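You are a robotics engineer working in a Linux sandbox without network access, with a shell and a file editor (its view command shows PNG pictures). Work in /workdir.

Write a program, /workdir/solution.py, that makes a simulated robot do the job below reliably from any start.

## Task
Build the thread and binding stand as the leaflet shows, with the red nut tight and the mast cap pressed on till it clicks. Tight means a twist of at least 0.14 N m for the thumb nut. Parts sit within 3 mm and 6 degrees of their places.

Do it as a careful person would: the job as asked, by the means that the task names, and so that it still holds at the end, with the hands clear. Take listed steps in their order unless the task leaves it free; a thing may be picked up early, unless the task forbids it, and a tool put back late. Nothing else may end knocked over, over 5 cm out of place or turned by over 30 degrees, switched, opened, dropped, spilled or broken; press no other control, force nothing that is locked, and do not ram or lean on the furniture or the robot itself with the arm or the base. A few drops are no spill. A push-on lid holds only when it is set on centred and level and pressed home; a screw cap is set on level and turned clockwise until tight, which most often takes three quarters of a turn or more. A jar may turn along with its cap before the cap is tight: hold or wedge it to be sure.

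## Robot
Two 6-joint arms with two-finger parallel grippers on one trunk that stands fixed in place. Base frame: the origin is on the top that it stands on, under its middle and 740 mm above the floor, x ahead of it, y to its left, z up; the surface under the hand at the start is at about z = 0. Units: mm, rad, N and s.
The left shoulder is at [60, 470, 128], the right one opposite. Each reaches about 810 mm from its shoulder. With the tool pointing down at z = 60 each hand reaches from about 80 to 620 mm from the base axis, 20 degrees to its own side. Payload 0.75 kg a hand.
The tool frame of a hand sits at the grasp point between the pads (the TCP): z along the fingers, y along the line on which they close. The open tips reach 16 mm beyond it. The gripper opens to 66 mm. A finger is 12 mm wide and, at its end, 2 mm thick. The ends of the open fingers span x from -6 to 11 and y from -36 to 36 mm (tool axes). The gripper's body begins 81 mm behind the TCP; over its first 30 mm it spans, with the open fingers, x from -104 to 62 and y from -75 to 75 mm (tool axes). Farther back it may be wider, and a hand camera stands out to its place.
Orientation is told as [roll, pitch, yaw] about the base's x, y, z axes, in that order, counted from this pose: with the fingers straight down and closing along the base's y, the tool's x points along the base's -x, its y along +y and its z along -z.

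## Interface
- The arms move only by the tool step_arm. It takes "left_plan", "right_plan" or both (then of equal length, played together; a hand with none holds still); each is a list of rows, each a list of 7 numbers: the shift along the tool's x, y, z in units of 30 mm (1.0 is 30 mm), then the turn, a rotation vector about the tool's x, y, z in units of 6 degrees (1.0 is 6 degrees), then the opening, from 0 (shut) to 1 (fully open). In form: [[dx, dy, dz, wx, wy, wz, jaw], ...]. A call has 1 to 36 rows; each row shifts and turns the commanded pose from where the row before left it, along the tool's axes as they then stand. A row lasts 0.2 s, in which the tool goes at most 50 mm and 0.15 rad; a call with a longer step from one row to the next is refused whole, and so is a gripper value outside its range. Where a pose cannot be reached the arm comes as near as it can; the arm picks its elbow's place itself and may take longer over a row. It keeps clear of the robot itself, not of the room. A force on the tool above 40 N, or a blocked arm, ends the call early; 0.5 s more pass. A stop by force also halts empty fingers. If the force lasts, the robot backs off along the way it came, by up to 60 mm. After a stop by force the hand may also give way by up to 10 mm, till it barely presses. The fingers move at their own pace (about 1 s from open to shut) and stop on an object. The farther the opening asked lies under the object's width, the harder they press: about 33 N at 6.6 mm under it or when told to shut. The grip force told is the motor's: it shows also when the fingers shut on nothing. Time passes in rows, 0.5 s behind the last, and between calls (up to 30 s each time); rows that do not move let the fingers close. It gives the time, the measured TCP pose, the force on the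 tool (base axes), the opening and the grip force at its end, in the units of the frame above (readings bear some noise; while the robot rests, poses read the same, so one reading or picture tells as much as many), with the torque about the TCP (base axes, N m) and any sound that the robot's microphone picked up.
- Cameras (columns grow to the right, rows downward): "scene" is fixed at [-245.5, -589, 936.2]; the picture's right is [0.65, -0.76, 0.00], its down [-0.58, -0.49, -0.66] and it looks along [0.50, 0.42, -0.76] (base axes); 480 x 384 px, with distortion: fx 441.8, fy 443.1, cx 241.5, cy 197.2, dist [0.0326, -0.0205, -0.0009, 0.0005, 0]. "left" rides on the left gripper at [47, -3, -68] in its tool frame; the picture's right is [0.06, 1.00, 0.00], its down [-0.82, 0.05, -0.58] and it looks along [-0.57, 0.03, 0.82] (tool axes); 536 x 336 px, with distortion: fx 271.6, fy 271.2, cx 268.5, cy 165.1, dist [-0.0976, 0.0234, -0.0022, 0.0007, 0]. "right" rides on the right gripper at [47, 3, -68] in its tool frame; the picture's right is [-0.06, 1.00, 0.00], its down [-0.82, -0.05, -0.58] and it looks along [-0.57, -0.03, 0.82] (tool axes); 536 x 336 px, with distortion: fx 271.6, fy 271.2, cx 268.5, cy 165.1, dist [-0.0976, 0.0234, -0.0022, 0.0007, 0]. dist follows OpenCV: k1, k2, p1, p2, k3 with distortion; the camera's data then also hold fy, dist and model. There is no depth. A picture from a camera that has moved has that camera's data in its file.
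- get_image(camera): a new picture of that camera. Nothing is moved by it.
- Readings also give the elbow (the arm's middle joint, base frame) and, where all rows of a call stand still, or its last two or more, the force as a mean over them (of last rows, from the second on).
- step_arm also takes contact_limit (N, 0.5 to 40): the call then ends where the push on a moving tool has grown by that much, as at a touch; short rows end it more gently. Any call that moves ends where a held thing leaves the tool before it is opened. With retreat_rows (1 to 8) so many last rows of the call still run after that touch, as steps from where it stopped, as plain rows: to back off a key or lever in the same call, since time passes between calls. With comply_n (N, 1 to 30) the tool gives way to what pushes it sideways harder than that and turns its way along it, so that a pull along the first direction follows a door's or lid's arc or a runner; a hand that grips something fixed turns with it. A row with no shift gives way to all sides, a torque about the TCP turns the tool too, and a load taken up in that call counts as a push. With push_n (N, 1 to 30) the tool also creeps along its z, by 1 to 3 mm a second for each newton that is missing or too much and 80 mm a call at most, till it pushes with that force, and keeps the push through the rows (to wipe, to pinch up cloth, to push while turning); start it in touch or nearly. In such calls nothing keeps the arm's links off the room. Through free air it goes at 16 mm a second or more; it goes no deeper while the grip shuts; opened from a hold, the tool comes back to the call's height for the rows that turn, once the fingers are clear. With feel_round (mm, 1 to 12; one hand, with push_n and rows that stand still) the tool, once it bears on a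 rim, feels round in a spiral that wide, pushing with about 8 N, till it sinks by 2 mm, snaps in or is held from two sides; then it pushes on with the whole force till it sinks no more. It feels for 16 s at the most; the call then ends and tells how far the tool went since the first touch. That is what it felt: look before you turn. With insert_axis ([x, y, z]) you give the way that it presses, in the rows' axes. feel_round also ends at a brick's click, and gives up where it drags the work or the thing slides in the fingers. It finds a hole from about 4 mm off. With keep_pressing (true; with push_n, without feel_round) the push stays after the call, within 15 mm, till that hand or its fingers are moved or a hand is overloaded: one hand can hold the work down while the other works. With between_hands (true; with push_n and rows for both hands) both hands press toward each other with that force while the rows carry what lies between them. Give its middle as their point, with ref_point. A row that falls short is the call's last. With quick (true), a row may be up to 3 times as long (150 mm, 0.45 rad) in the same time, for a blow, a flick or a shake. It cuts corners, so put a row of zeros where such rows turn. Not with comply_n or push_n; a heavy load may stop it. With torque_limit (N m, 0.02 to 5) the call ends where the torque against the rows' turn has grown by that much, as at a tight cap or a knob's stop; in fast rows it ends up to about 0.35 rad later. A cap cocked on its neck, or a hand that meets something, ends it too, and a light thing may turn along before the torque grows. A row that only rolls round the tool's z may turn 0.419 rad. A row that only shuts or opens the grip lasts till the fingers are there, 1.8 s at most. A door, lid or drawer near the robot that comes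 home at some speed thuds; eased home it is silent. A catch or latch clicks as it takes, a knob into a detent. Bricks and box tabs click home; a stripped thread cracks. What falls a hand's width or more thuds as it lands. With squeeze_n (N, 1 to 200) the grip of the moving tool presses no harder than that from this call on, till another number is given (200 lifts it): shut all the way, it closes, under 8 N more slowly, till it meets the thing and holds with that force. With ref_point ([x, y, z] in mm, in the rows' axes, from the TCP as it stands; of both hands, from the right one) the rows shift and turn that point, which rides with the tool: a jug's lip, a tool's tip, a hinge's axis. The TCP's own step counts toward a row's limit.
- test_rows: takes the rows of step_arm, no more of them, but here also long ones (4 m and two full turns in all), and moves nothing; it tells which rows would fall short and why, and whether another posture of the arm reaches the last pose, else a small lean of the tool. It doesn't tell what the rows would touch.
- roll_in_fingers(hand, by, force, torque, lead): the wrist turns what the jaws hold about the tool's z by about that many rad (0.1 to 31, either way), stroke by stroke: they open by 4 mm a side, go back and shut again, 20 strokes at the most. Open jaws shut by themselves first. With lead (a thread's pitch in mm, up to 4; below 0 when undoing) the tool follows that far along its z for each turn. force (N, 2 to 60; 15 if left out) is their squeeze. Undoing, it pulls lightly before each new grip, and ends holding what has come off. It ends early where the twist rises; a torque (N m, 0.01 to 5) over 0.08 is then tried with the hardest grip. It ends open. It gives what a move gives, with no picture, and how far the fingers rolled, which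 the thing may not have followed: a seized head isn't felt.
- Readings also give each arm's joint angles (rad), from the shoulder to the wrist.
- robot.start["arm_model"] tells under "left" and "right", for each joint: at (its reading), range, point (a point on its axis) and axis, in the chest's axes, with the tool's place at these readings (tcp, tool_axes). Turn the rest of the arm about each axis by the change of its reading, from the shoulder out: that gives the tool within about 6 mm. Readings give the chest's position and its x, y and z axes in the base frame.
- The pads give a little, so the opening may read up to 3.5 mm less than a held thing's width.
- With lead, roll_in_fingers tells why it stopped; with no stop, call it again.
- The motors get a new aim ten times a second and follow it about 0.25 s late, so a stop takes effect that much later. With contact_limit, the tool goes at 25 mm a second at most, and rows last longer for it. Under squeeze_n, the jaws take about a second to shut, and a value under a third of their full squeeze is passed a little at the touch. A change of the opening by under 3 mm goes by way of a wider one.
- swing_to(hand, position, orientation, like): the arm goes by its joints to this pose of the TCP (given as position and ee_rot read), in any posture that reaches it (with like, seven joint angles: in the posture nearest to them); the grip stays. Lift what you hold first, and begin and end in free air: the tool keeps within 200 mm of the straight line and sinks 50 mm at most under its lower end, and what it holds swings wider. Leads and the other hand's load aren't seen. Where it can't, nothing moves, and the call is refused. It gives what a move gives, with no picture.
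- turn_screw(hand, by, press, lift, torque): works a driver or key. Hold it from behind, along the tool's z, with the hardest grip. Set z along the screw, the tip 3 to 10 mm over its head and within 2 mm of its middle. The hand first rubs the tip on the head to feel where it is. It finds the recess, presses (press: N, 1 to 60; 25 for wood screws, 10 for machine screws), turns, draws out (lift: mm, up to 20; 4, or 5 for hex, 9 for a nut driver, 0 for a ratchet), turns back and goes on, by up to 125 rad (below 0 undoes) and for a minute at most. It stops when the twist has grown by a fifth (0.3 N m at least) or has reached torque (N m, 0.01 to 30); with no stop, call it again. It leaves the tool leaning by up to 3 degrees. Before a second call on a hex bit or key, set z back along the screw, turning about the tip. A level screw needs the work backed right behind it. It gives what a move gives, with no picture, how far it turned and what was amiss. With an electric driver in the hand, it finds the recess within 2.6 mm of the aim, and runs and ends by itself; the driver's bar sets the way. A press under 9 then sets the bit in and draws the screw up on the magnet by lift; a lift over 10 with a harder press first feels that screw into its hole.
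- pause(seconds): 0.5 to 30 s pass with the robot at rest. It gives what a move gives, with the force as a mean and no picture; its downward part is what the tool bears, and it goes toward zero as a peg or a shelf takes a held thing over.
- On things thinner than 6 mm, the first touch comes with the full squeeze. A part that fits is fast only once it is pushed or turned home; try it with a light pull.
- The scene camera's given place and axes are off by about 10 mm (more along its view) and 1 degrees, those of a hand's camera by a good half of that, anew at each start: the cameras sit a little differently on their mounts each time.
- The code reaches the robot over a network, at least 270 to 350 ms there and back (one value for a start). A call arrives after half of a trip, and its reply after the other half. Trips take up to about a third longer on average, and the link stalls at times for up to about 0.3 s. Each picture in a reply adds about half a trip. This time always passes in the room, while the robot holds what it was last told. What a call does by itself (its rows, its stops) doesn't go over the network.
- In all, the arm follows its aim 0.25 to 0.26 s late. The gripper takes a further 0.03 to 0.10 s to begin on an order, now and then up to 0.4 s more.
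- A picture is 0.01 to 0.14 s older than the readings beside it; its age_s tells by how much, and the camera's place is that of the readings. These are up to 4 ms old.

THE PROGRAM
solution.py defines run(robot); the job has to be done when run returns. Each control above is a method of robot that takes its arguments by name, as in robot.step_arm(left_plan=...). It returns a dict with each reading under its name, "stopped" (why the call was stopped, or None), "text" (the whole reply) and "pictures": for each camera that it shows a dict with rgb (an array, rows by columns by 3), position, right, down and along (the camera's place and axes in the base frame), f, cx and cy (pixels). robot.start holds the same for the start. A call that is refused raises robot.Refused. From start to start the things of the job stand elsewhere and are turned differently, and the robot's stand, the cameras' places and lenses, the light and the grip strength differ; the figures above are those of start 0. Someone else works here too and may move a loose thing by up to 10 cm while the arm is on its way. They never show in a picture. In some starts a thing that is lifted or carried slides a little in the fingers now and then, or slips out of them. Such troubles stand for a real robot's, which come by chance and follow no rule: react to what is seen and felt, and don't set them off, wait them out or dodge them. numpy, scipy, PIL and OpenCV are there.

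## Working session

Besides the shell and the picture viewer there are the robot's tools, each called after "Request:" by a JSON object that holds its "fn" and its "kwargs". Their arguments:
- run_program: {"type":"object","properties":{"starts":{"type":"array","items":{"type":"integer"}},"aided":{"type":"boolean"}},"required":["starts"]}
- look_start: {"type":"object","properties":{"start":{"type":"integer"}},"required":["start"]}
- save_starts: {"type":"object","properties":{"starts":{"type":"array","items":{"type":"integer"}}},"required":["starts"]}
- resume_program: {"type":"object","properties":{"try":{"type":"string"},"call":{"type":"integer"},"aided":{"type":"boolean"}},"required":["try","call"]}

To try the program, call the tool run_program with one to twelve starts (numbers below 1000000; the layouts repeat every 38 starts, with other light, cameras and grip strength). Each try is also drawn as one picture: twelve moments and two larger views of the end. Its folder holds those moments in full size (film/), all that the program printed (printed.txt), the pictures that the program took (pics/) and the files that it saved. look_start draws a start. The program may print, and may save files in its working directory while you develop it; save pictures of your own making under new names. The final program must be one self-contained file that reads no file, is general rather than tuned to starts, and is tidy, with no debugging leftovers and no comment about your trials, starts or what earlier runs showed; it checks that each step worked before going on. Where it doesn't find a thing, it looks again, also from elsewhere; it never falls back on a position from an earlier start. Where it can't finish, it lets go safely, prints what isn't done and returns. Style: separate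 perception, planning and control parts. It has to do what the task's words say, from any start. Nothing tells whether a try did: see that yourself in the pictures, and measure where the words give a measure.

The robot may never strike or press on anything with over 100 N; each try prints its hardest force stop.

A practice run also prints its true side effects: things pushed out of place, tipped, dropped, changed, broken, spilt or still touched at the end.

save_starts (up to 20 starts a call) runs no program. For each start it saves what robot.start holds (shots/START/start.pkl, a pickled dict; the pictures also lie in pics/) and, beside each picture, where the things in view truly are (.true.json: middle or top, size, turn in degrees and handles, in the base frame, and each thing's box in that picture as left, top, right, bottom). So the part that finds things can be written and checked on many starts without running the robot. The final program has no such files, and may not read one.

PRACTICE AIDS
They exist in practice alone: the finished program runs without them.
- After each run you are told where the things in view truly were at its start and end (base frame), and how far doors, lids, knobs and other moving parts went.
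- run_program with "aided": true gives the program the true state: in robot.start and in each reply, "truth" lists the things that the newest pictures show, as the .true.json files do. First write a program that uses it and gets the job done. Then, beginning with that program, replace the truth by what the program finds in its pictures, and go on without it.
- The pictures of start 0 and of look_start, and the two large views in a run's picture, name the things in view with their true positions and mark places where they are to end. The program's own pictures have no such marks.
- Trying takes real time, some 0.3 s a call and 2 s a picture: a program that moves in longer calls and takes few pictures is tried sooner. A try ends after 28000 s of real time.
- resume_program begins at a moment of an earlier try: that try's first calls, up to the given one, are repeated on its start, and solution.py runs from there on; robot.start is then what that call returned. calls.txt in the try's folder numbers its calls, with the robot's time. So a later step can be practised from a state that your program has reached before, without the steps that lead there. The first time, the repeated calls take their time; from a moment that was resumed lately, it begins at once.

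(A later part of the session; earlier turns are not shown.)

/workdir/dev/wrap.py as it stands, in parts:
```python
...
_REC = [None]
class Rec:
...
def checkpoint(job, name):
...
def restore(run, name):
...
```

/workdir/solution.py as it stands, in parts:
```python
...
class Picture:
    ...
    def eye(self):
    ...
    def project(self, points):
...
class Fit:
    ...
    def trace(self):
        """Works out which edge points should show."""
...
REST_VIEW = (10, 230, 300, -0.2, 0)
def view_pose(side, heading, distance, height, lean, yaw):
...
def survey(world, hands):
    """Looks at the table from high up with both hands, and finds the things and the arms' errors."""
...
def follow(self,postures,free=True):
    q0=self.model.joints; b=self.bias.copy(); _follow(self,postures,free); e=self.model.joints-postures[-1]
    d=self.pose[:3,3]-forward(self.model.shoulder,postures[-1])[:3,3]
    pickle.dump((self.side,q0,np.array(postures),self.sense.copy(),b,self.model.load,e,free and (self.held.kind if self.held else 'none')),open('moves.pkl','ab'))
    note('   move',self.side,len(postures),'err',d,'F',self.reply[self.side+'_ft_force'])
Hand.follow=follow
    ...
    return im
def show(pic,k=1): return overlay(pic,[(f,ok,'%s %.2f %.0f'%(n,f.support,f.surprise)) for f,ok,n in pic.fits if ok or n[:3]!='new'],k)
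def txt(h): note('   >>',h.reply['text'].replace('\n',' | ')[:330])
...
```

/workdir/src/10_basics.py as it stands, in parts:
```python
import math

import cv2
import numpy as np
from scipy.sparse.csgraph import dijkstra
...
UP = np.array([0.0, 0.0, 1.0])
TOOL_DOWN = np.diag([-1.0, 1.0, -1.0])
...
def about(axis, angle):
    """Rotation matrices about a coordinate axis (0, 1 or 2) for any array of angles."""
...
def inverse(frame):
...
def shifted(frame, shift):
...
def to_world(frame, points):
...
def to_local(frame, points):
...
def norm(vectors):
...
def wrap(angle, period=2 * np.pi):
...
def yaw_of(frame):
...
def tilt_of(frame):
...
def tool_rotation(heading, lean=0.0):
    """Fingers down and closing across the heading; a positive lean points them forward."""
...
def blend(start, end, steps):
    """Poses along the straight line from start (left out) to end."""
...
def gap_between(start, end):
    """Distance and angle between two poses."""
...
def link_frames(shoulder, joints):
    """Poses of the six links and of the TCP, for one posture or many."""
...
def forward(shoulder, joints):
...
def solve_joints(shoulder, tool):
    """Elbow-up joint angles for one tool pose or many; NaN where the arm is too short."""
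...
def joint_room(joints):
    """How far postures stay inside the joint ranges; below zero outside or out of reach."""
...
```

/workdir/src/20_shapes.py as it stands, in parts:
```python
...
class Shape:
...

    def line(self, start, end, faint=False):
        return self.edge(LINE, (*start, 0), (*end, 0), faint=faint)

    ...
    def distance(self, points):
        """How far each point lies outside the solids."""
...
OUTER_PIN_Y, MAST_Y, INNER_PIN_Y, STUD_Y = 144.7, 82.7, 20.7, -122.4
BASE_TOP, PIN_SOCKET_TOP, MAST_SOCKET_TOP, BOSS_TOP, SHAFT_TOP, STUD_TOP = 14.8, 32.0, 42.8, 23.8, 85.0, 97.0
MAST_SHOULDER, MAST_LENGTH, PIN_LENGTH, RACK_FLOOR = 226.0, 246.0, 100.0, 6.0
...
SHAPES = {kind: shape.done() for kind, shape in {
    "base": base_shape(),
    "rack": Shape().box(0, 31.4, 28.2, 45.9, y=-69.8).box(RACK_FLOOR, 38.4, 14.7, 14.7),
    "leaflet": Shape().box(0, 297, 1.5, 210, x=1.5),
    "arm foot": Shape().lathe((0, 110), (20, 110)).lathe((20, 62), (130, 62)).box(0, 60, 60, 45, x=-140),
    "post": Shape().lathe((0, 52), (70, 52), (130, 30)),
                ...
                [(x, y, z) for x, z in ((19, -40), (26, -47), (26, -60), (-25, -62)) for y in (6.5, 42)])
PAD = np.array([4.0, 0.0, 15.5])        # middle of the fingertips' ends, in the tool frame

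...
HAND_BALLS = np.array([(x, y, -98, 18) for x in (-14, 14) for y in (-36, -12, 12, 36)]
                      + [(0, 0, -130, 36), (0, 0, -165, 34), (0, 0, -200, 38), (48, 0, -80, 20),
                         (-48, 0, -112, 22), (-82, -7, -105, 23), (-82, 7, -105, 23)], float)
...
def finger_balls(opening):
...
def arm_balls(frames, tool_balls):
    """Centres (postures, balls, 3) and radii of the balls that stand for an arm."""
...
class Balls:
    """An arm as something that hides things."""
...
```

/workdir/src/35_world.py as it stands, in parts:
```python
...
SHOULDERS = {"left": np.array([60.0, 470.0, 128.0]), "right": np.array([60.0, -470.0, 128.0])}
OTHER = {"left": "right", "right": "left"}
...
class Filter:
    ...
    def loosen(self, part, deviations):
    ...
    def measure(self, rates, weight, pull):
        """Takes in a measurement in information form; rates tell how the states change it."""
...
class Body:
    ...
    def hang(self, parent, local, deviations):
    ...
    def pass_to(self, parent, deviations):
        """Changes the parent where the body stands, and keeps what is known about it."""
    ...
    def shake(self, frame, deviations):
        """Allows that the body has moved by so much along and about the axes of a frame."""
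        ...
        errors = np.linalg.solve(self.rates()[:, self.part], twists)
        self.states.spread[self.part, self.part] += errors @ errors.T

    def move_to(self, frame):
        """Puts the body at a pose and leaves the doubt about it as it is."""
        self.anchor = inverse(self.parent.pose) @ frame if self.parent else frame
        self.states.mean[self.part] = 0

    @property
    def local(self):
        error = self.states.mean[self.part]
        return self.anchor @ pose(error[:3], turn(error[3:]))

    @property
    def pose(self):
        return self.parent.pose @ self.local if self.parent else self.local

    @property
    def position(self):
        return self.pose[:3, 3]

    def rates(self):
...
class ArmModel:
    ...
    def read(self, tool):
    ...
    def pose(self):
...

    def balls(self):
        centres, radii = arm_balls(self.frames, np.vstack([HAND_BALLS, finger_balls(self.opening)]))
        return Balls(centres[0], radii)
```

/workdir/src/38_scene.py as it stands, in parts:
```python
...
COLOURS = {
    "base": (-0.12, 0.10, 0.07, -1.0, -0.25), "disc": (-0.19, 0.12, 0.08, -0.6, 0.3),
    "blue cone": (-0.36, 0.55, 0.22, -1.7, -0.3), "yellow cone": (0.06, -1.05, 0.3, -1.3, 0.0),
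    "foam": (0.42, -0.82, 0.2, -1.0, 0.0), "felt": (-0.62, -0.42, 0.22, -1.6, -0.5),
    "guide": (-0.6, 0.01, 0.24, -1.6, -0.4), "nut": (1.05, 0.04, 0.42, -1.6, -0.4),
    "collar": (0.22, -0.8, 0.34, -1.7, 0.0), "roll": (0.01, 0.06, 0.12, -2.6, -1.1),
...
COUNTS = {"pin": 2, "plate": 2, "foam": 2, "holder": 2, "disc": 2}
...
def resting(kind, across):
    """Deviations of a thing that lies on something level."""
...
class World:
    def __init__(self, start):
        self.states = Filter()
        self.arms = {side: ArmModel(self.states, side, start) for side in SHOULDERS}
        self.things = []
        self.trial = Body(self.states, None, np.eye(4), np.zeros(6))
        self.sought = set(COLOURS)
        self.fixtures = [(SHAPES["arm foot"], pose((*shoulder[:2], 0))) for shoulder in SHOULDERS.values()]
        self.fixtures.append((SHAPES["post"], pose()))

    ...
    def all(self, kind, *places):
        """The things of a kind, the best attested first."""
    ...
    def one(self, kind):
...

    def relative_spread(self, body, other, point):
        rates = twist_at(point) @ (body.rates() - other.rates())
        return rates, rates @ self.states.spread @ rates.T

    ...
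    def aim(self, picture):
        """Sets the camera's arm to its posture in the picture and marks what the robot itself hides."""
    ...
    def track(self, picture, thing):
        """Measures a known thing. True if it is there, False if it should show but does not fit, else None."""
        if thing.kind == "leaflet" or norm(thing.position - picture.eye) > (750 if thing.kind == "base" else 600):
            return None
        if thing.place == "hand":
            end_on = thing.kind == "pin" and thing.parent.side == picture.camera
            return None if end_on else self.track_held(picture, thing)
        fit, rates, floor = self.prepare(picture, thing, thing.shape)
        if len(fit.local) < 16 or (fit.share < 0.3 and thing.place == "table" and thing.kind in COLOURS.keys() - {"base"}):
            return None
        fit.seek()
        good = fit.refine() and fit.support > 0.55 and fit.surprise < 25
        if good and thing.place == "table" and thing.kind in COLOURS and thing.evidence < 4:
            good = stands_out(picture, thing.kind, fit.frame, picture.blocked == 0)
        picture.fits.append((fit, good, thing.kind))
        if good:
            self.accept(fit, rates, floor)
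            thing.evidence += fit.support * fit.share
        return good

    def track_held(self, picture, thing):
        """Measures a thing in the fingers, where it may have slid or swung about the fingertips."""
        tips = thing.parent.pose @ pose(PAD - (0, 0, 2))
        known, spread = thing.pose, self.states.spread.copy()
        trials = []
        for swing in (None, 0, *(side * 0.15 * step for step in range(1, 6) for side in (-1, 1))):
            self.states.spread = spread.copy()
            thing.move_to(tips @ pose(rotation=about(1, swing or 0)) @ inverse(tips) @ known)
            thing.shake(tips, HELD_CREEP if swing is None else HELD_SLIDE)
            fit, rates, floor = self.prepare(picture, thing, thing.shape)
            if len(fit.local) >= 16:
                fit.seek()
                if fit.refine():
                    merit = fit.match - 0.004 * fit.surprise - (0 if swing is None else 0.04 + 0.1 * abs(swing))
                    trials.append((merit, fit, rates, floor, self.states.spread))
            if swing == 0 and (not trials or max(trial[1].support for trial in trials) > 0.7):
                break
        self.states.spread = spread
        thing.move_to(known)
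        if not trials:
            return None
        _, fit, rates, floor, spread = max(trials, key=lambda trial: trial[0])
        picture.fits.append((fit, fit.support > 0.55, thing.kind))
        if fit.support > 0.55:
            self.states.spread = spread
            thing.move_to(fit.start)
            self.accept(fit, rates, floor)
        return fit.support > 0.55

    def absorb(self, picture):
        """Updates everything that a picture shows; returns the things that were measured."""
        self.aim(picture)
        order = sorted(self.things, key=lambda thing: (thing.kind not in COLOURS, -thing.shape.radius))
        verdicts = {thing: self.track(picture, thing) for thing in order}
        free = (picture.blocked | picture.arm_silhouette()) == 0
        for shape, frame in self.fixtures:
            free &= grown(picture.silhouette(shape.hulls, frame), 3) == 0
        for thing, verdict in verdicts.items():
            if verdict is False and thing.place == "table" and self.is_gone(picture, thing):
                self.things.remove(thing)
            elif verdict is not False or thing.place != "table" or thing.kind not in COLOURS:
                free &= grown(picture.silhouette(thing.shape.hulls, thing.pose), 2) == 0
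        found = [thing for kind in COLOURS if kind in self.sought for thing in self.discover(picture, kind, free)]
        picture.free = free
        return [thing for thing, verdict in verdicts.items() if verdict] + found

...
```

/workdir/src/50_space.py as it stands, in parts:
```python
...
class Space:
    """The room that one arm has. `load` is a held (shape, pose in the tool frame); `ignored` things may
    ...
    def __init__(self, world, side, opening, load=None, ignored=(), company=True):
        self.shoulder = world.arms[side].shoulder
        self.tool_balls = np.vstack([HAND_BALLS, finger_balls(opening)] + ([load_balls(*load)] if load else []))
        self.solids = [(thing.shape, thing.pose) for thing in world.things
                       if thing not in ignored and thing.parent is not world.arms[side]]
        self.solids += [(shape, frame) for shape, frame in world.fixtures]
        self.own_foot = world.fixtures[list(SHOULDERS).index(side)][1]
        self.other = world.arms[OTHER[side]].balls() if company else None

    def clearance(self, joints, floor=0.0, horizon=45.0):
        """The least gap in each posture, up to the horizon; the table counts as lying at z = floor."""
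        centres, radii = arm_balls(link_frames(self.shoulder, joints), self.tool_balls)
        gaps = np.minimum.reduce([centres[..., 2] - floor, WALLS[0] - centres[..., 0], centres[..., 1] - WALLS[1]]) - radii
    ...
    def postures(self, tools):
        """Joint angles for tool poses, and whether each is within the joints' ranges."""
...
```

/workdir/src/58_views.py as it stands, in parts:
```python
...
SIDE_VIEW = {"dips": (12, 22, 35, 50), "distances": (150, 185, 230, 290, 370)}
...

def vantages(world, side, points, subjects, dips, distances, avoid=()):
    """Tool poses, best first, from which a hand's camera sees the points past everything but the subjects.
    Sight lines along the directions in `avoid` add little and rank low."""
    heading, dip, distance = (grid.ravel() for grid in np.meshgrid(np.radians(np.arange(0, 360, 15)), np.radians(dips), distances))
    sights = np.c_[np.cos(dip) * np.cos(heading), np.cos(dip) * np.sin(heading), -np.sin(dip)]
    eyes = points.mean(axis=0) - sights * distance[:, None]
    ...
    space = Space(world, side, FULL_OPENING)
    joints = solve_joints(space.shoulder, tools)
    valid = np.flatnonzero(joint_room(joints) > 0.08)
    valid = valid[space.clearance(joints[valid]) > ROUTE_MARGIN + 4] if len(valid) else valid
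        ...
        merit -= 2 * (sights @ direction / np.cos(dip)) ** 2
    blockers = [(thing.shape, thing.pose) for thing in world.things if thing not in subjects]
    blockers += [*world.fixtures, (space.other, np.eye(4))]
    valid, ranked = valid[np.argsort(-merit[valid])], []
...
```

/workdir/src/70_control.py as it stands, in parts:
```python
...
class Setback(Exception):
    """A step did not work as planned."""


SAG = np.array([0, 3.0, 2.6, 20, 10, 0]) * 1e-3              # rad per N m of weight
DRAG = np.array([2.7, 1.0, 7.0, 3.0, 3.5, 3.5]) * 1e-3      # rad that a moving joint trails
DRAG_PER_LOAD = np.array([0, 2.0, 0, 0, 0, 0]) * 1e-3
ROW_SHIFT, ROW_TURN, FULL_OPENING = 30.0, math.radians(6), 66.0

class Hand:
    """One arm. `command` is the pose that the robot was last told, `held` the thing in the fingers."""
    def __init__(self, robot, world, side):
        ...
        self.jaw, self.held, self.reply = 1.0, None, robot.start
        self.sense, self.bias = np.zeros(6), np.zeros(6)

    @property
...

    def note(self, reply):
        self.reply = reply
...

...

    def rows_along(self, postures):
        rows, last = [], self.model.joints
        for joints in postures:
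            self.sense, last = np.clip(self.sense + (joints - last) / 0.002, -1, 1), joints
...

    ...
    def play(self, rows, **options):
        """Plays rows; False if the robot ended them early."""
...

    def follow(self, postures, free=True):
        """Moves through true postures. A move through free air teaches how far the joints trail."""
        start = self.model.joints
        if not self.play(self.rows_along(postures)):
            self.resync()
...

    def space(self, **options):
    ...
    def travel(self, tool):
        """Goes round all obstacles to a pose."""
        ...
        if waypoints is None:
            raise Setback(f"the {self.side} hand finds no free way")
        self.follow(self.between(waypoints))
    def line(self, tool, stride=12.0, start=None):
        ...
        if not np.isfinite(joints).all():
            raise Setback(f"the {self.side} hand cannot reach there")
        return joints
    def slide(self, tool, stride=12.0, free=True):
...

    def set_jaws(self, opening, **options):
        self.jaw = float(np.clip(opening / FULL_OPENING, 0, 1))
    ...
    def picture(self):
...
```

```bash
cd /workdir; cat > src/55_grips.py <<'EOF'


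# ======================================================================================
# Planning 2: the leaflet's steps, and how and with which hand to take each part
# ======================================================================================

# A part goes on the upright axis at y along the base. Heights are those of its underside: it can
# catch at the gates and ends at its seat. The slack is how far off the axis it still slips in.
Step = namedtuple("Step", "kind y gates seat slack")
PIN_YS, PIN_TOP = (OUTER_PIN_Y, INNER_PIN_Y), BASE_TOP + PIN_LENGTH
MAST_TOP = BASE_TOP + MAST_LENGTH
STEPS = (*(Step("pin", y, (32.8,), BASE_TOP, 1.0) for y in PIN_YS),
         *(Step("plate", y, (PIN_TOP,), 32.8, 1.0) for y in PIN_YS),
         *(Step("foam", y, (PIN_TOP, 47.8), 35.8, 1.2) for y in PIN_YS),
         *(Step("holder", y, (PIN_TOP,), 47.8, 1.0) for y in PIN_YS),
         Step("blue cone", OUTER_PIN_Y, (PIN_TOP, 89), 44.8, 3.0), Step("yellow cone", INNER_PIN_Y, (PIN_TOP, 89), 44.8, 3.0),
         Step("felt", STUD_Y, (STUD_TOP, SHAFT_TOP), BOSS_TOP, 1.2), Step("disc", STUD_Y, (STUD_TOP, SHAFT_TOP), 32, 1.2),
         Step("roll", STUD_Y, (STUD_TOP, 47), 36, 1.6), Step("disc", STUD_Y, (STUD_TOP, SHAFT_TOP), 58, 1.2),
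         Step("collar", STUD_Y, (STUD_TOP, SHAFT_TOP), 73, 1.2), Step("nut", STUD_Y, (STUD_TOP,), 85, 1.0),
         Step("mast", MAST_Y, (MAST_SOCKET_TOP,), BASE_TOP, 1.0),
         Step("guide", MAST_Y, (MAST_TOP,), BASE_TOP + MAST_SHOULDER, 1.0), Step("cap", MAST_Y, (MAST_TOP,), 253, 1.0))

# width between the fingers, heights of the fingertips on the part, usable leans (degrees)
Grip = namedtuple("Grip", "width heights leans")
LEANS = (0, 10, 20, 30, 40, -15, -30)
GRIPS = {
    "pin": Grip(8, (40, 50, 60), (0, 15, 30, 40, 50, -15, -25)),
    "plate": Grip(21.8, (5.5,), LEANS), "foam": Grip(57.8, (2,), LEANS), "holder": Grip(28, (16,), LEANS),
    "blue cone": Grip(52, (85,), (*LEANS, 50)), "yellow cone": Grip(52, (85,), (*LEANS, 50)),
    "felt": Grip(40, (2,), LEANS), "disc": Grip(35.8, (6.5,), LEANS), "roll": Grip(28.5, (12.5,), (0, 10, 20, -15)),
    "collar": Grip(24, (4,), LEANS), "nut": Grip(31.6, (5,), (0,)),
    "mast": Grip(12, (170, 190, 210), (0, 10, 20, 30, 40, 50, -15)),
    "guide": Grip(19.6, (3,), (*LEANS, 50)), "cap": Grip(17.6, (4,), (*LEANS, 50))}
SYMMETRY = {"mast": 4, "guide": 2}          # all other parts are round
HOVER, OVERHEAD = 55.0, 22.0
ROLL_WALL, ROLL_CANT = 33.75, math.radians(8)
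Carry = namedtuple("Carry", "merit side thing grip")


def spins(kind):
    """The turns about its own axis that leave a part looking the same."""
    count = SYMMETRY.get(kind, 24)
    return pose(rotation=about(2, np.arange(count) * 2 * np.pi / count))


def jaw_opening(kind):
    return min(GRIPS[kind].width + 16, FULL_OPENING)


def grip_poses(kind):
    """(cost, pose of the tool in the part's frame) for the ways to hold a part, apart from their spins.
    The roll is pinched by its wall, with the hand canted away from the stud that will pass through it."""
    for rank, height in enumerate(GRIPS[kind].heights):
        for lean in np.radians(GRIPS[kind].leans):
            for side in (-1, 1) if kind == "roll" else (0,):
                rotation = about(0, -side * ROLL_CANT) @ tool_rotation(np.pi / 2 * (kind == "guide"), lean)
                tips = np.array([0, side * ROLL_WALL, height + 5 * abs(math.sin(lean))])
                grip = pose(tips - rotation @ (PAD * (kind != "nut", 1, 1)), rotation)
                if (SHAPES[kind].distance(to_world(grip, HAND_BALLS[:, :3])) > HAND_BALLS[:, 3] + 5).all():
                    yield 1.5 * abs(lean) + (lean < 0) + 0.3 * rank, grip


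def backed(tool, distance):
    """The pose drawn back along the fingers."""
    return shifted(tool, -distance * tool[..., :3, 2])


def station_merit(space, tools, rise):
    """How well each tool pose can be reached along the fingers and from above; -inf if it cannot."""
    stages = np.stack([tools, backed(tools, HOVER / 2), backed(tools, HOVER),
                       shifted(tools, rise / 2 * UP), shifted(tools, rise * UP)])
    joints = solve_joints(space.shoulder, stages)
    room, merit = joint_room(joints).min(axis=0), np.full(len(tools), -np.inf)
    valid = room > 0.04
    if valid.any():
        gaps = space.clearance(joints[:, valid].reshape(-1, 6), floor=-30).reshape(len(stages), -1).min(axis=0)
        twist = np.abs(joints[0, valid, 5]) + 2 * np.abs(joints[0, valid, 3])
        merit[valid] = np.where(gaps > 2, -8 / np.maximum(gaps, 1) - 0.15 / room[valid] - 0.15 * twist, -np.inf)
    return merit


def lift_of(thing):
    """How far a part must rise to come free."""
    return 50.0 if thing.place == "rack" else 25.0


def working_room(world, side, thing, slim=False):
    """The room round a hand that works on a thing, with the fingers opened for taking or (slim) for leaving."""
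    opening = min(GRIPS[thing.kind].width + 8, FULL_OPENING) if slim else jaw_opening(thing.kind)
    return Space(world, side, opening, ignored=[thing], company=False)


def best_setting(space, kind, grip, target, drop):
    """(merit, tool pose) for setting a part that is held by this grip on the target from `drop` above it."""
    tools = target @ spins(kind) @ grip
    merit = station_merit(space, tools, drop)
    return merit.max(), tools[merit.argmax()]


def plan_carry(world, thing, start, target, drop, sides=tuple(SHOULDERS)):
    """The best way for one hand to take a part at the start pose and set it on the target, or None."""
    options = []
    for side in sides:
        taking_room, leaving_room = working_room(world, side, thing), working_room(world, side, thing, slim=True)
        for cost, grip in grip_poses(thing.kind):
            setting = best_setting(leaving_room, thing.kind, grip, target, drop)[0]
            if np.isfinite(setting):
                grips = spins(thing.kind) @ grip
                taking = station_merit(taking_room, start @ grips, lift_of(thing))
                options.append(Carry(taking.max() + setting - cost, side, thing, grips[taking.argmax()]))
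    return max((option for option in options if np.isfinite(option.merit)), key=lambda option: option.merit, default=None)


def free_spots(world, thing):
    """Poses on the table with room for a part and the fingers round it, the roomy ones near the middle first."""
    spots = np.stack(np.meshgrid(np.arange(110, 560, 20.0), np.arange(-400, 401, 20.0), [5.0]), axis=-1).reshape(-1, 3)
    solids = [(other.shape, other.pose) for other in world.solid_things() if other is not thing] + world.fixtures
    room = np.min([shape.distance(to_local(frame, spots)) for shape, frame in solids], axis=0) - thing.shape.high[:2].max()
    merit = np.minimum(room, 45) - 0.1 * np.abs(spots[:, 1]) - 0.03 * spots[:, 0]
    chosen = []
    for spot in spots[room > 12][np.argsort(-merit[room > 12])] * (1, 1, 0):
        if all(norm(spot - other) > 55 for other in chosen):
            chosen.append(spot)
    return [pose(spot, about(2, yaw)) for spot in chosen[:14] for yaw in (np.arange(4) * np.pi / 4 if thing.kind == "guide" else [0])]


def plan_relay(world, thing, target, drop):
    """(carry, pose on the table) that brings a part to where it can be taken for the target, or None."""
    options = []
    for spot in free_spots(world, thing):
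        onward = plan_carry(world, thing, spot, target, drop)
        first = onward and plan_carry(world, thing, thing.pose, spot, OVERHEAD)
        if first:
            options.append((first.merit + onward.merit, first, spot))
        if len(options) == 4:
            break
    return max(options, key=lambda option: option[0])[1:] if options else None


class HoleBelief:
    """Where a fit truly lies, relative to where the pictures put it; every miss rules some of it out."""

    PITCH, SCATTER = 0.25, 0.6

    def __init__(self, slack):
        self.slack = slack
        self.grid = np.stack(np.meshgrid(*[np.arange(-20, 21) * self.PITCH] * 2), axis=-1)
        self.chance = np.exp(-0.5 * (norm(self.grid) / 0.6) ** 2) + 0.03 * np.exp(-0.5 * (norm(self.grid) / 1.6) ** 2)

    def missed_at(self, offset):
        self.chance *= 1 - 0.85 / (1 + np.exp((norm(self.grid - offset) - 0.9 * self.slack) / 0.15))

    def best(self):
        caught = cv2.GaussianBlur(self.chance, (0, 0), math.hypot(self.SCATTER, self.slack / 2) / self.PITCH)
        return self.grid.reshape(-1, 2)[caught.argmax()]
EOF
cat > src/85_skills.py <<'EOF'


# ======================================================================================
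# Control 3: taking, threading on and letting go
# ======================================================================================

class Seat:
    """The axis that a step's part goes onto; it follows the pin or mast that stands there."""

    def __init__(self, world, step):
        self.step, self.base = step, world.one("base")
        self.pole = next((thing for thing in world.things if thing.place == "stand"
                          and thing.kind in ("pin", "mast") and abs(thing.local[1, 3] - step.y) < 10), None)

    def at(self, height):
        if self.pole:
            return self.pole.pose @ pose((0, 0, height - BASE_TOP))
        return self.base.pose @ pose((0, self.step.y, height))

    def offset(self, thing):
        """Where a part's underside is: off the axis (x, y) and its height."""
        return to_local(self.at(0), thing.position)

    @property
    def drop(self):
        return self.step.gates[0] - self.step.seat + OVERHEAD


def holding_pose(hand, frame):
    """The tool pose that gives the held part this pose, with the least spin."""
    thing = hand.held
    spin = yaw_of(inverse(frame) @ thing.pose)
    if thing.kind in SYMMETRY:
        spin -= wrap(spin, 2 * np.pi / SYMMETRY[thing.kind])
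    return frame @ pose(rotation=about(2, spin)) @ inverse(thing.local)


def check_hold(hand):
    """Raises a setback if the fingers have shut on nothing."""
    thing = hand.held
    if hand.model.opening < 0.6 * GRIPS[thing.kind].width - 1.5:
        hand.world.things.remove(thing)
        hand.world.last_seen[thing.kind], hand.held = thing.position, None
        raise Setback(f"the {thing.kind} is not in the fingers")


def take(hand, thing, grip):
    """Grips a part where the camera confirms it, and lifts it free."""
    world, lift = hand.world, lift_of(thing)
    hand.jaw = jaw_opening(thing.kind) / FULL_OPENING
    hand.travel(backed(thing.pose @ grip, HOVER))
    seen = hand.look()[1]
    if thing in world.things:
        hand.slide(backed(thing.pose @ grip, 20))
        seen += hand.look()[1]
    if thing not in world.things or (thing not in seen and thing.parent not in seen):
        world.forget(thing)
        hand.slide(backed(hand.pose, 30))
        raise Setback(f"the {thing.kind} is not where it was")
    for attempt in range(4):
        if attempt:
            hand.slide(backed(thing.pose @ grip, 16), 8)
        hand.slide(thing.pose @ grip, 5)
        if norm(hand.pose[:3, 3] - (thing.pose @ grip)[:3, 3]) < 1.4 + 0.3 * attempt:
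            break
    hand.set_jaws(0)
    world.grasp(thing, hand.model, grip)
    hand.held = thing
    check_hold(hand)
    hand.slide(shifted(hand.pose, lift * UP), 8, free=False)
    check_hold(hand)
    hand.look()


def bring_over(hand, target, drop):
    """Carries the held part to `drop` above a target pose."""
    thing = hand.held
    merit, tool = best_setting(working_room(hand.world, hand.side, thing, slim=True), thing.kind, inverse(thing.local), target, drop)
    if not np.isfinite(merit):
        raise Setback(f"the {thing.kind} cannot be set down as it is held")
    hand.travel(shifted(tool, drop * UP))
    check_hold(hand)
    hand.look()
    return tool


def sink(hand, depths, bearing=2.3):
    """Goes on down to each depth in turn; False as soon as the hand lags by `bearing`, borne by something."""
    start, top = hand.goal, hand.pose[2, 3]
    for depth in depths:
        hand.slide(shifted(start, -depth * UP), 2.5, free=False, onward=True)
        if hand.pose[2, 3] - (top - depth) > bearing:
            return False
    return True


def let_go(hand):
    """Opens the fingers and draws the hand back."""
    thing, hand.held = hand.held, None
    hand.set_jaws(GRIPS[thing.kind].width + (6 if thing.kind == "roll" else 10))
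    hand.slide(backed(hand.pose, HOVER), 10, free=False)


def set_on_table(hand, spot):
    thing = hand.held
    bring_over(hand, spot, OVERHEAD)
    hand.slide(holding_pose(hand, shifted(spot, 4 * UP)), 5)
    sink(hand, (4, 6, 8, 11))
    thing.hang(None, pose(thing.position * (1, 1, 0), about(2, yaw_of(thing.pose))), resting(thing.kind, 2))
    thing.place = "table"
    let_go(hand)
    hand.look()


class Fitting:
    """One hand threads its part onto a seat while the other hand's camera watches from the side."""

    def __init__(self, hand, watcher, seat):
        self.hand, self.watcher, self.seat, self.step = hand, watcher, seat, seat.step
        self.world, self.thing = hand.world, hand.held
        self.sights, self.stations = [], []

    def watch_from_new_side(self, height):
        """Moves the watcher to where it sees the gap at this height from a direction not used lately."""
        points = to_world(self.seat.at(height), [(0, 0, z) for z in (-20, -10, 0, 10, 20)])
        subjects = [thing for thing in self.world.things if norm((thing.position - points[0])[:2]) < 8]
        for tool in vantages(self.world, self.watcher.side, points, subjects + [self.seat.base], avoid=self.sights[-2:],
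                             keep_off=self.stations, **SIDE_VIEW)[:3]:
            with suppress(NoWay):
                self.watcher.jaw = 1.0
                self.watcher.travel(tool)
                sight = (points[2] - self.watcher.model.camera.position) * (1, 1, 0)
                self.sights.append(sight / norm(sight))
                break
        return self.observe()

    def observe(self):
        self.world.disturb(self.seat.base, self.seat.pole)
        return self.watcher.look()[1]

    def pose_at(self, height, offset=(0, 0)):
        return holding_pose(self.hand, self.seat.at(height) @ pose((*offset, 0)))

    def hover_at(self, height, offset, run_up):
        """Comes down to a height with a run-up, again if the joints stuck and left the part off its aim."""
        for attempt in range(3):
            if attempt or self.seat.offset(self.thing)[2] < height + run_up - 3:
                self.hand.slide(self.pose_at(height + run_up, offset), 7, free=False)
            self.hand.slide(self.pose_at(height, offset), 4)
            miss = self.seat.offset(self.thing) - (*offset, height)
            if norm(miss[:2]) < self.step.slack + 0.2 * attempt and abs(miss[2]) < 1.5:
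                break

    def pass_gate(self, gate, run_up):
        """Pecks lightly at a gate till the part slips through."""
        hand, belief = self.hand, HoleBelief(self.step.slack)
        for attempt in range(24):
            self.hover_at(gate + 2, belief.best(), run_up)
            above = self.seat.offset(self.thing)[2] - gate
            if sink(hand, above + np.array([1.5, 3.5, 6])):
                return
            check_hold(hand)
            self.observe()
            note('miss', self.step.kind, gate, self.seat.offset(self.thing) - (0, 0, gate), hand.reply[hand.side + '_ft_force'])
            belief.missed_at(self.seat.offset(self.thing)[:2])
            if attempt % 5 == 4:
                hand.slide(self.pose_at(gate + 2 + run_up), 7, free=False)
                self.watch_from_new_side(gate)
        raise Setback(f"the {self.step.kind} does not slip on")

    def line_up(self):
        hand, step = self.hand, self.step
        tool = bring_over(hand, self.seat.at(step.seat), self.seat.drop)
        self.stations = [tool, backed(tool, HOVER)]
        hand.slide(self.pose_at(step.gates[0] + 14), 6)
        for _ in range(2):
            self.watch_from_new_side(step.gates[0])
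            note('lined', self.seat.offset(self.thing) - (0, 0, step.gates[0]), (inverse(self.seat.at(0)) @ self.thing.pose)[:2, 2] * 57)

    def slide_home(self, end):
        """Threads the part through its gates and lowers it till it bears, or to the end."""
        hand = self.hand
        for number, gate in enumerate(self.step.gates):
            self.pass_gate(gate, 12 if number == 0 else 7)
            note('passed', self.step.kind, gate, self.seat.offset(self.thing) - (0, 0, gate))
        height = self.seat.offset(self.thing)[2]
        hand.slide(shifted(hand.goal, -max(height - end - 4, 0) * UP), 6, free=False, onward=True)
        sink(hand, self.seat.offset(self.thing)[2] - end + np.array([0, 2, 4, 6]), 3.5)
        self.observe()
        note('down', self.seat.offset(self.thing), hand.reply[hand.side + '_ft_force'])

    def leave(self):
        """Lets go, and checks that the part sits on its seat."""
        thing, seat = self.thing, self.seat
        spin = yaw_of(inverse(seat.base.pose) @ thing.pose)
        spin = wrap(spin, 2 * np.pi / SYMMETRY[thing.kind]) if thing.kind in SYMMETRY else 0.0
        local = pose(to_local(seat.base.pose, seat.at(self.step.seat)[:3, 3]), about(2, spin))
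        thing.hang(seat.base, local, [0.3, 0.3, 0.2 if thing.kind in ("pin", "mast") else 1.0, 0.012, 0.012, 0.03])
        thing.place = "stand"
        let_go(self.hand)
        seen = self.observe()
        note('placed', thing.kind, thing in seen, thing.local[:3, 3], thing.local[:2, 2] * 57)
EOF
cat > src/90_job.py <<'EOF'


# ======================================================================================
# The job
# ======================================================================================

class Job:
    def __init__(self, robot):
        self.world = World(robot.start)
        self.hands = {side: Hand(robot, self.world, side) for side in SHOULDERS}
        self.done = 0

    def rest(self, hand):
        tool = view_pose(hand.side, *REST_VIEW)
        if gap_between(hand.pose, tool)[0] > 30:
            hand.travel(tool)

    def candidates(self, kind):
        things = [thing for thing in self.world.all(kind, "table", "rack") if thing.evidence > 1.2 or thing.place == "rack"]
        if not things:
            raise Setback(f"no {kind} is found")
        return things[:COUNTS.get(kind, 1)]

    def fetch(self, seat):
        """Takes a part for the seat, by way of the table if one hand cannot do it; returns the hand."""
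        world, target = self.world, seat.at(seat.step.seat)
        things = self.candidates(seat.step.kind)
        carries = [plan_carry(world, thing, thing.pose, target, seat.drop) for thing in things]
        carry, spot = max(filter(None, carries), key=lambda option: option.merit, default=None), None
        if not carry:
            relay = next(filter(None, (plan_relay(world, thing, target, seat.drop) for thing in things)), None)
            if not relay:
                raise Setback(f"the {seat.step.kind} is out of reach")
            carry, spot = relay
        note('carry', carry.side, carry.merit, carry.thing.position, carry.grip[2, 3], tilt_of(carry.grip @ pose(rotation=TOOL_DOWN)) * 57, spot is not None and spot[:2, 3])
        hand = self.hands[carry.side]
        self.rest(self.hands[OTHER[carry.side]])
        take(hand, carry.thing, carry.grip)
        if spot is None:
            return hand
        set_on_table(hand, spot)
        return self.fetch(seat)

    def mount(self, step):
        seat = Seat(self.world, step)
        hand = self.fetch(seat)
        fitting = Fitting(hand, self.hands[OTHER[hand.side]], seat)
        fitting.line_up()
        fitting.slide_home(step.seat + 6 * (step.kind == "roll"))
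        fitting.leave()
        self.rest(fitting.watcher)
EOF
python - <<'EOF'
p='/workdir/src/10_basics.py'; s=open(p).read()
s=s.replace("import math\n","import math\nfrom collections import namedtuple\nfrom contextlib import suppress\n",1); open(p,'w').write(s)
p='/workdir/src/70_control.py'; s=open(p).read()
s=s.replace('''    """A step did not work as planned."""
''','''    """A step did not work as planned."""


class NoWay(Setback):
    """A pose cannot be reached; nothing has moved."""
''')
s=s.replace('raise Setback(f"the {self.side} hand finds no','raise NoWay(f"the {self.side} hand finds no').replace('raise Setback(f"the {self.side} hand cannot','raise NoWay(f"the {self.side} hand cannot')
s=s.replace("ROW_SHIFT, ROW_TURN, FULL_OPENING = 30.0, math.radians(6), 66.0","ROW_SHIFT, ROW_TURN = 30.0, math.radians(6)")
s=s.replace('''    def rows_along(self, postures):
        rows, last = [], self.model.joints
''','''    def rows_along(self, postures, onward=False):
        rows, last, self.posture = [], self.posture if onward else self.model.joints, postures[-1]
''')
s=s.replace("        self.sense, self.bias = np.zeros(6), np.zeros(6)\n","        self.sense, self.bias, self.posture = np.zeros(6), np.zeros(6), self.model.joints\n")
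s=s.replace('''    def note(self, reply):''','''    @property
    def goal(self):
        """The true pose that the last move aimed at."""
        return forward(self.model.shoulder, self.posture)

    def note(self, reply):''')
s=s.replace("def follow(self, postures, free=True):","def follow(self, postures, free=True, onward=False):").replace("if not self.play(self.rows_along(postures)):","if not self.play(self.rows_along(postures, onward)):")
a=s.index("    def line(self"); b=s.index("    def set_jaws")
s=s[:a]+'''    def slide(self, tool, stride=12.0, free=True, onward=False):
        """Goes straight to a pose, from where the hand is or (onward) from the last move's goal."""
        start = self.goal if onward else self.pose
        shift, angle = gap_between(start, tool)
        joints = solve_joints(self.model.shoulder, blend(start, tool, 2 + int(max(shift / stride, angle / 0.08))))
        if not np.isfinite(joints).all():
            raise NoWay(f"the {self.side} hand cannot reach there")
        self.follow(joints, free, onward)

'''+s[b:]
open(p,'w').write(s)
p='/workdir/src/20_shapes.py'; s=open(p).read()
s=s.replace("PAD = np.array([4.0, 0.0, 15.5]) ","FULL_OPENING = 66.0\nPAD = np.array([4.0, 0.0, 15.5]) ")
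s=s.replace("= 14.8, 32.0, 42.8, 23.8, 85.0, 97.0","= 15.0, 32.5, 43.0, 24.0, 85.0, 97.0")
open(p,'w').write(s)
p='/workdir/src/50_space.py'; s=open(p).read()
s=s.replace("for thing in world.things\n","for thing in world.solid_things()\n").replace("thing.parent is not world.arms[side]]","thing.parent is not world.arms[side]]")
open(p,'w').write(s)
p='/workdir/src/58_views.py'; s=open(p).read()
s=s.replace("dips, distances, avoid=()):","dips, distances, avoid=(), keep_off=()):")
s=s.replace('rank low."""','rank low; `keep_off` are poses\n    that the other hand must stay free to take."""')
s=s.replace('''    joints = solve_joints(space.shoulder, tools)
''','''    other = world.arms[OTHER[side]]
    standing = space.other
    space.other = other.balls([other.joints, *(solve_joints(other.shoulder, tool) for tool in keep_off)])
    joints = solve_joints(space.shoulder, tools)
''').replace("(space.other, np.eye(4))]","(standing, np.eye(4))]").replace("for thing in world.things if","for thing in world.solid_things() if")
open(p,'w').write(s)
p='/workdir/src/35_world.py'; s=open(p).read()
a=s.index("    def balls")
s=s[:a]+'''    def balls(self, postures=None):
        frames = self.frames if postures is None else link_frames(self.shoulder, np.nan_to_num(postures))
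        centres, radii = arm_balls(frames, np.vstack([HAND_BALLS, finger_balls(self.opening)]))
        return Balls(centres.reshape(-1, 3), np.tile(radii, len(centres)))
'''
open(p,'w').write(s)
p='/workdir/src/38_scene.py'; s=open(p).read()
s=s.replace("        self.sought = set(COLOURS)\n","        self.sought, self.last_seen = set(COLOURS), {}\n")
s=s.replace('''    def relative_spread(''','''    def solid_things(self):
        return [thing for thing in self.things if thing.evidence > 1.2 or thing.place != "table" or thing.kind not in COLOURS]

    def forget(self, thing):
        self.last_seen[thing.kind] = thing.position
        self.things = [other for other in self.things if other is not thing]

    def grasp(self, thing, arm, grip):
        """Hangs a thing on the hand whose fingers have just shut on it and drawn it to their middle."""
        tips = to_world(thing.pose @ grip, PAD)
        thing.pass_to(arm, [0.3, 0.3, 0.2, 0.006, 0.006, 0.006])
        thing.place = "hand"
        thing.shake(arm.pose @ pose(PAD), [0, 5, 0, 0.01, 0, 0])
        rates = arm.pose[:3, 1] @ self.relative_spread(thing, arm, tips)[0][:3]
        weight = np.array([[1 / 0.4 ** 2]])
        self.states.measure(rates[None], weight, -weight[0] * to_local(arm.pose, tips)[1])

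    def disturb(self, base, pole):
        """Allows that the base has crept, and that a pole has rocked in its socket."""
        self.states.loosen(base.part, resting("base", 0.05) * np.array([1, 1, 0, 0, 0, 1]))
        if pole:
            pole.shake(pole.pose @ pose((0, 0, 10)), [0, 0, 0, 0.002, 0.002, 0])

    def relative_spread(''',1)
s=s.replace("                self.things.remove(thing)\n","                self.forget(thing)\n")
s=s.replace('''            end_on = thing.kind == "pin" and thing.parent.side == picture.camera
            return None if end_on else self.track_held(picture, thing)''','''            return self.track_held(picture, thing)''')
s=s.replace('''        for swing in (None, 0, *(side * 0.15 * step for step in range(1, 6) for side in (-1, 1))):
''','''        swings = (None, 0, *(side * 0.15 * step for step in range(1, 6) for side in (-1, 1)))
        end_on = thing.kind == "pin" and thing.parent.side == picture.camera
        for swing in swings[:1] if end_on else swings:
''')
open(p,'w').write(s)
EOF
cat > exp/tools.py <<'EOF'
_follow=Hand.follow
def follow(self,postures,free=True,onward=False):
    q0=self.model.joints; b=self.bias.copy(); _follow(self,postures,free,onward); e=self.model.joints-postures[-1]
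    d=self.pose[:3,3]-forward(self.model.shoulder,postures[-1])[:3,3]
    pickle.dump((self.side,q0,np.array(postures),self.sense.copy(),b,self.model.load,e,free and (self.held.kind if self.held else 'none')),open('moves.pkl','ab'))
    note('   move',self.side,len(postures),'err',d,'F',self.reply[self.side+'_ft_force'],self.model.opening,*[l for l in self.reply['text'].split('\n') if 'sound' in l or 'heard' in l])
Hand.follow=follow
_look=Hand.look
def look(self):
    p,seen=_look(self); n=_REC[0].n
    cv2.imwrite('o_%03d.jpg'%n,show(p,2)); held=[(t.kind,t.local[:3,3],t.local[:2,2]*57) for t in self.world.things if t.place=='hand']
    note('   look',self.side,len(seen),'failed',[k for f,ok,k in p.fits if not ok and k[:3]!='new'],[k for f,ok,k in p.fits if ok and k[:3]=='new'],*(held[0] if held else ()))
    return p,seen
Hand.look=look
def overlay(pic,fits,k=2):
    im=cv2.resize(np.clip(pic.image,0,255).astype(np.uint8)[...,::-1],None,fx=k,fy=k,interpolation=cv2.INTER_CUBIC)
    for f,ok,label in fits:
        if not len(f.local): continue
        U=pic.project(to_world(f.frame,f.local))
        for u in U[::2]: cv2.circle(im,tuple(((u+.5)*k*16-8).astype(int)),12,(255,0,255) if ok else (0,0,255),-1,cv2.LINE_AA,4)
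        cv2.putText(im,label,tuple((U.mean(0)*k+[8,-8]).astype(int)),0,.5,(255,0,0),1)
    return im
def show(pic,k=1): return overlay(pic,[(f,ok,'%s %.2f %.0f'%(n,f.support,f.surprise)) for f,ok,n in pic.fits if ok or n[:3]!='new'],k)
EOF
cat > exp/e7.py <<'EOF'
def run(robot):
    robot=Rec(robot)
    if RESUME: job=restore(*RESUME)
    else:
        job=Job(robot); survey(job.world,list(job.hands.values())); checkpoint(job,'0')
    while job.done<UNTIL:
        note('=====',job.done,STEPS[job.done].kind); job.mount(STEPS[job.done]); job.done+=1; checkpoint(job,str(job.done))
EOF
cat > mk.sh <<'EOF'
#!/bin/bash
# mk.sh experiment until [run checkpoint]: builds solution.py for development
cd /workdir; cat src/[0-9]*.py dev/wrap.py exp/tools.py exp/$1.py > solution.py
echo "UNTIL=$2" >> solution.py
if [ -n "$3" ]; then echo "RESUME=('$3','$4')" >> solution.py; grep "CHECKPOINT $4 " runs/$3/trace.txt; else echo "RESUME=None" >> solution.py; fi
python -m py_compile solution.py
EOF
./mk.sh e7 15
```

```text
(no output)
```

Request:
{"fn": "run_program", "kwargs": {"starts": [0,1]}}

```text
start 0: the program crashed; ended at 331 s after 160 calls; force stops 0; side effects: none; picture: runs/017_start0/film.png
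truly, at the start (base frame, mm): spool pin middle [405.0, 90.0, 56.0], turned -90.0 degrees; cone plate middle [97.0, 271.0, 8.0], turned -28.0 degrees; foam ring middle [257.0, 233.0, 5.0], turned 45.0 degrees; cone holder middle [455.0, -18.0, 21.0], turned -1.0 degrees; blue thread cone middle [193.0, 402.0, 60.0], turned -123.0 degrees; spool pin middle [405.0, 42.0, 56.0], turned -90.0 degrees; cone plate middle [384.0, 232.0, 8.0], turned -84.0 degrees; foam ring middle [142.0, -346.0, 5.0], turned -144.0 degrees; cone holder middle [180.0, -156.0, 21.0], turned 46.0 degrees; yellow thread cone middle [412.0, 426.0, 60.0], turned 166.0 degrees; felt brake ring middle [396.0, -587.0, 4.0], turned -97.0 degrees; reel disc middle [290.0, -339.0, 8.0], turned -173.0 degrees; reel disc middle [447.0, -414.0, 8.0], turned 89.0 degrees; small binding roll middle [283.0, -488.0, 11.0], turned -80.0 degrees; brass collar middle [399.0, -286.0, 6.0], turned 160.0 degrees; square mast middle [405.0, 138.0, 129.0], turned -90.0 degrees
truly, at the end (base frame, mm): spool pin middle [290.0, -27.0, 65.0], turned -31.0 degrees; cone plate middle [97.0, 271.0, 8.0], turned -28.0 degrees; foam ring middle [257.0, 233.0, 5.0], turned 45.0 degrees; cone holder middle [455.0, -18.0, 21.0], turned -1.0 degrees; blue thread cone middle [193.0, 402.0, 60.0], turned -123.0 degrees; spool pin middle [290.0, 96.0, 65.0], turned -90.0 degrees; cone plate middle [290.0, 96.0, 41.0], turned -114.0 degrees; foam ring middle [142.0, -346.0, 5.0], turned -144.0 degrees; cone holder middle [180.0, -156.0, 21.0], turned 46.0 degrees; yellow thread cone middle [412.0, 426.0, 60.0], turned 166.0 degrees; felt brake ring middle [396.0, -587.0, 4.0], turned -97.0 degrees; reel disc middle [290.0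, -339.0, 8.0], turned -173.0 degrees; reel disc middle [447.0, -414.0, 8.0], turned 89.0 degrees; small binding roll middle [283.0, -488.0, 11.0], turned -80.0 degrees; brass collar middle [399.0, -286.0, 6.0], turned 160.0 degrees; square mast middle [405.0, 138.0, 129.0], turned -90.0 degrees
Traceback (most recent call last):
  File "solution.py", line 1965, in run
    note('=====',job.done,STEPS[job.done].kind); job.mount(STEPS[job.done]); job.done+=1; checkpoint(job,str(job.done))
                                                 ~~~~~~~~~^^^^^^^^^^^^^^^^^
  File "solution.py", line 1892, in mount
    hand = self.fetch(seat)
  File "solution.py", line 1884, in fetch
    take(hand, carry.thing, carry.grip)
    ~~~~^^^^^^^^^^^^^^^^^^^^^^^^^^^^^^^
  File "solution.py", line 1695, in take
    hand.travel(backed(thing.pose @ grip, HOVER))
    ~~~~~~~~~~~^^^^^^^^^^^^^^^^^^^^^^^^^^^^^^^^^^
  File "solution.py", line 1554, in travel
    raise NoWay(f"the {self.side} hand finds no free way")
sol.NoWay: the left hand finds no free way

start 1: the program crashed; ended at 219 s after 108 calls; force stops 0; side effects: none; picture: runs/017_start1/film.png
truly, at the start (base frame, mm): spool pin middle [475.0, 157.0, 56.0], turned -90.0 degrees; cone plate middle [199.0, 207.0, 8.0], turned -62.0 degrees; foam ring middle [167.0, -69.0, 5.0], turned 126.0 degrees; cone holder middle [100.0, -251.0, 21.0], turned -26.0 degrees; blue thread cone middle [363.0, 306.0, 60.0], turned -101.0 degrees; spool pin middle [475.0, 109.0, 56.0], turned -90.0 degrees; cone plate middle [358.0, 431.0, 8.0], turned 152.0 degrees; foam ring middle [169.0, 97.0, 5.0], turned 176.0 degrees; cone holder middle [173.0, -223.0, 21.0], turned -172.0 degrees; yellow thread cone middle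 [533.0, 294.0, 60.0], turned -173.0 degrees; felt brake ring middle [137.0, -362.0, 4.0], turned -28.0 degrees; reel disc middle [328.0, -285.0, 8.0], turned -90.0 degrees; reel disc middle [494.0, -284.0, 8.0], turned -89.0 degrees; small binding roll middle [368.0, -579.0, 11.0], turned 175.0 degrees; brass collar middle [398.0, -435.0, 6.0], turned -168.0 degrees; square mast middle [475.0, 205.0, 129.0], turned -90.0 degrees
truly, at the end (base frame, mm): spool pin middle [475.0, 157.0, 56.0], turned -90.0 degrees; cone plate middle [199.0, 207.0, 8.0], turned -62.0 degrees; foam ring middle [167.0, -69.0, 5.0], turned 126.0 degrees; cone holder middle [100.0, -251.0, 21.0], turned -26.0 degrees; blue thread cone middle [363.0, 306.0, 60.0], turned -101.0 degrees; cone plate middle [358.0, 431.0, 8.0], turned 152.0 degrees; foam ring middle [169.0, 97.0, 5.0], turned 176.0 degrees; cone holder middle [173.0, -223.0, 21.0], turned -172.0 degrees; yellow thread cone middle [533.0, 294.0, 60.0], turned -173.0 degrees; felt brake ring middle [137.0, -362.0, 4.0], turned -28.0 degrees; reel disc middle [328.0, -285.0, 8.0], turned -90.0 degrees; reel disc middle [494.0, -284.0, 8.0], turned -89.0 degrees; small binding roll middle [368.0, -579.0, 11.0], turned 175.0 degrees; brass collar middle [398.0, -435.0, 6.0], turned -168.0 degrees; square mast middle [475.0, 205.0, 129.0], turned -90.0 degrees; guide arm middle [485.0, -78.0, 6.0], turned -101.0 degrees
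Traceback (most recent call last):
  File "solution.py", line 1965, in run
    note('=====',job.done,STEPS[job.done].kind); job.mount(STEPS[job.done]); job.done+=1; checkpoint(job,str(job.done))
                                                 ~~~~~~~~~^^^^^^^^^^^^^^^^^
  File "solution.py", line 1892, in mount
    hand = self.fetch(seat)
  File "solution.py", line 1884, in fetch
    take(hand, carry.thing, carry.grip)
    ~~~~^^^^^^^^^^^^^^^^^^^^^^^^^^^^^^^
  File "solution.py", line 1703, in take
    raise Setback(f"the {thing.kind} is not where it was")
sol.Setback: the pin is not where it was
```

```bash
cd /workdir; for r in 017_start0 017_start1; do grep -v '   move\|look' runs/$r/trace.txt | cut -c1-200; done
```

```text
39 CHECKPOINT 0 cpu 45.26
39 ===== 0 pin
39 carry left -1.528 [407.26  40.93   6.  ] 55.5 0.0 False
59 lined [-0.14  0.18 15.9 ] [-0.2   0.43]
62 lined [-2.16  3.81 16.86] [ 0.51 -0.32]
68 miss pin 32.8 [-0.36  0.38  0.44] [-2.4, 4.2, 7.4]
75 miss pin 32.8 [ 0.84 -2.23  0.3 ] [-0.2, -0.3, 12.4]
82 miss pin 32.8 [-0.2  -1.55  0.64] [0.8, -0.8, 10.2]
87 passed pin 32.8 [-0.01  0.15 -5.35]
92 down [ 0.14 -0.44 15.29] [0.5, -0.5, 12.9]
95 placed pin True [  0.15 144.72  15.03] [ 0.08 -0.09]
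96 CHECKPOINT 1 cpu 59.211
96 ===== 1 pin
96 carry right -3.052 [407.89  88.97   6.02] 67.659 39.794 False
110 lined [-0.41 -2.17  9.06] [0.07 0.04]
112 lined [-0.86 -2.35  8.2 ] [0.  0.1]
117 passed pin 32.8 [ 0.02 -0.14 -5.31]
122 down [-0.06  0.31 15.23] [0.7, -2.6, 7.4]
125 placed pin True [ 0.01 20.7  15.08] [ 0.04 -0.03]
126 CHECKPOINT 2 cpu 69.282
126 ===== 2 plate
126 carry left -1.755 [387.01 232.12  -0.01] 21.0 0.0 False
140 lined [-1.74  1.65  9.57] [ 0.37 -0.45]
142 lined [-2.    1.47  8.77] [ 0.57 -0.72]
151 passed plate 115.0 [-0.87 -0.11 -8.53]
156 down [-0.09 -1.02 33.04] [-0.8, 2.0, 15.6]
159 placed plate True [ -0.04 144.92  33.35] [-0.71  1.12]
160 CHECKPOINT 3 cpu 76.709
160 ===== 3 plate
160 carry left -2.293 [ 99.5 271.6   0. ] 22.327 9.948 False
39 CHECKPOINT 0 cpu 43.57
39 ===== 0 pin
39 carry left -1.583 [472.33 106.41   5.99] 55.5 0.0 False
59 lined [-0.1   0.36 12.51] [ 0.53 -0.98]
61 lined [ 0.25 -0.07 13.63] [ 1.55 -1.9 ]
68 miss pin 32.8 [ 0.56 -1.49  1.39] [2.2, -3.6, 16.1]
72 miss pin 32.8 [-1.35  0.9   1.16] [1.5, -2.1, 12.2]
78 miss pin 32.8 [-0.23  0.79  1.53] [2.5, -3.1, 12.0]
84 miss pin 32.8 [ 1.07 -0.38  1.63] [-0.6, 2.0, 9.0]
88 miss pin 32.8 [-0.24 -0.39  1.52] [0.1, -1.4, 10.2]
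95 passed pin 32.8 [ 1.   -0.54 -6.54]
99 down [ 1.31 -1.19 16.33] [-0.7, 1.5, 11.0]
102 placed pin True [  0.12 144.38  15.02] [ 0.3  -0.32]
103 CHECKPOINT 1 cpu 60.457
103 ===== 1 pin
103 carry left -3.28 [467.97 154.64   5.99] 57.923 29.845 False
```

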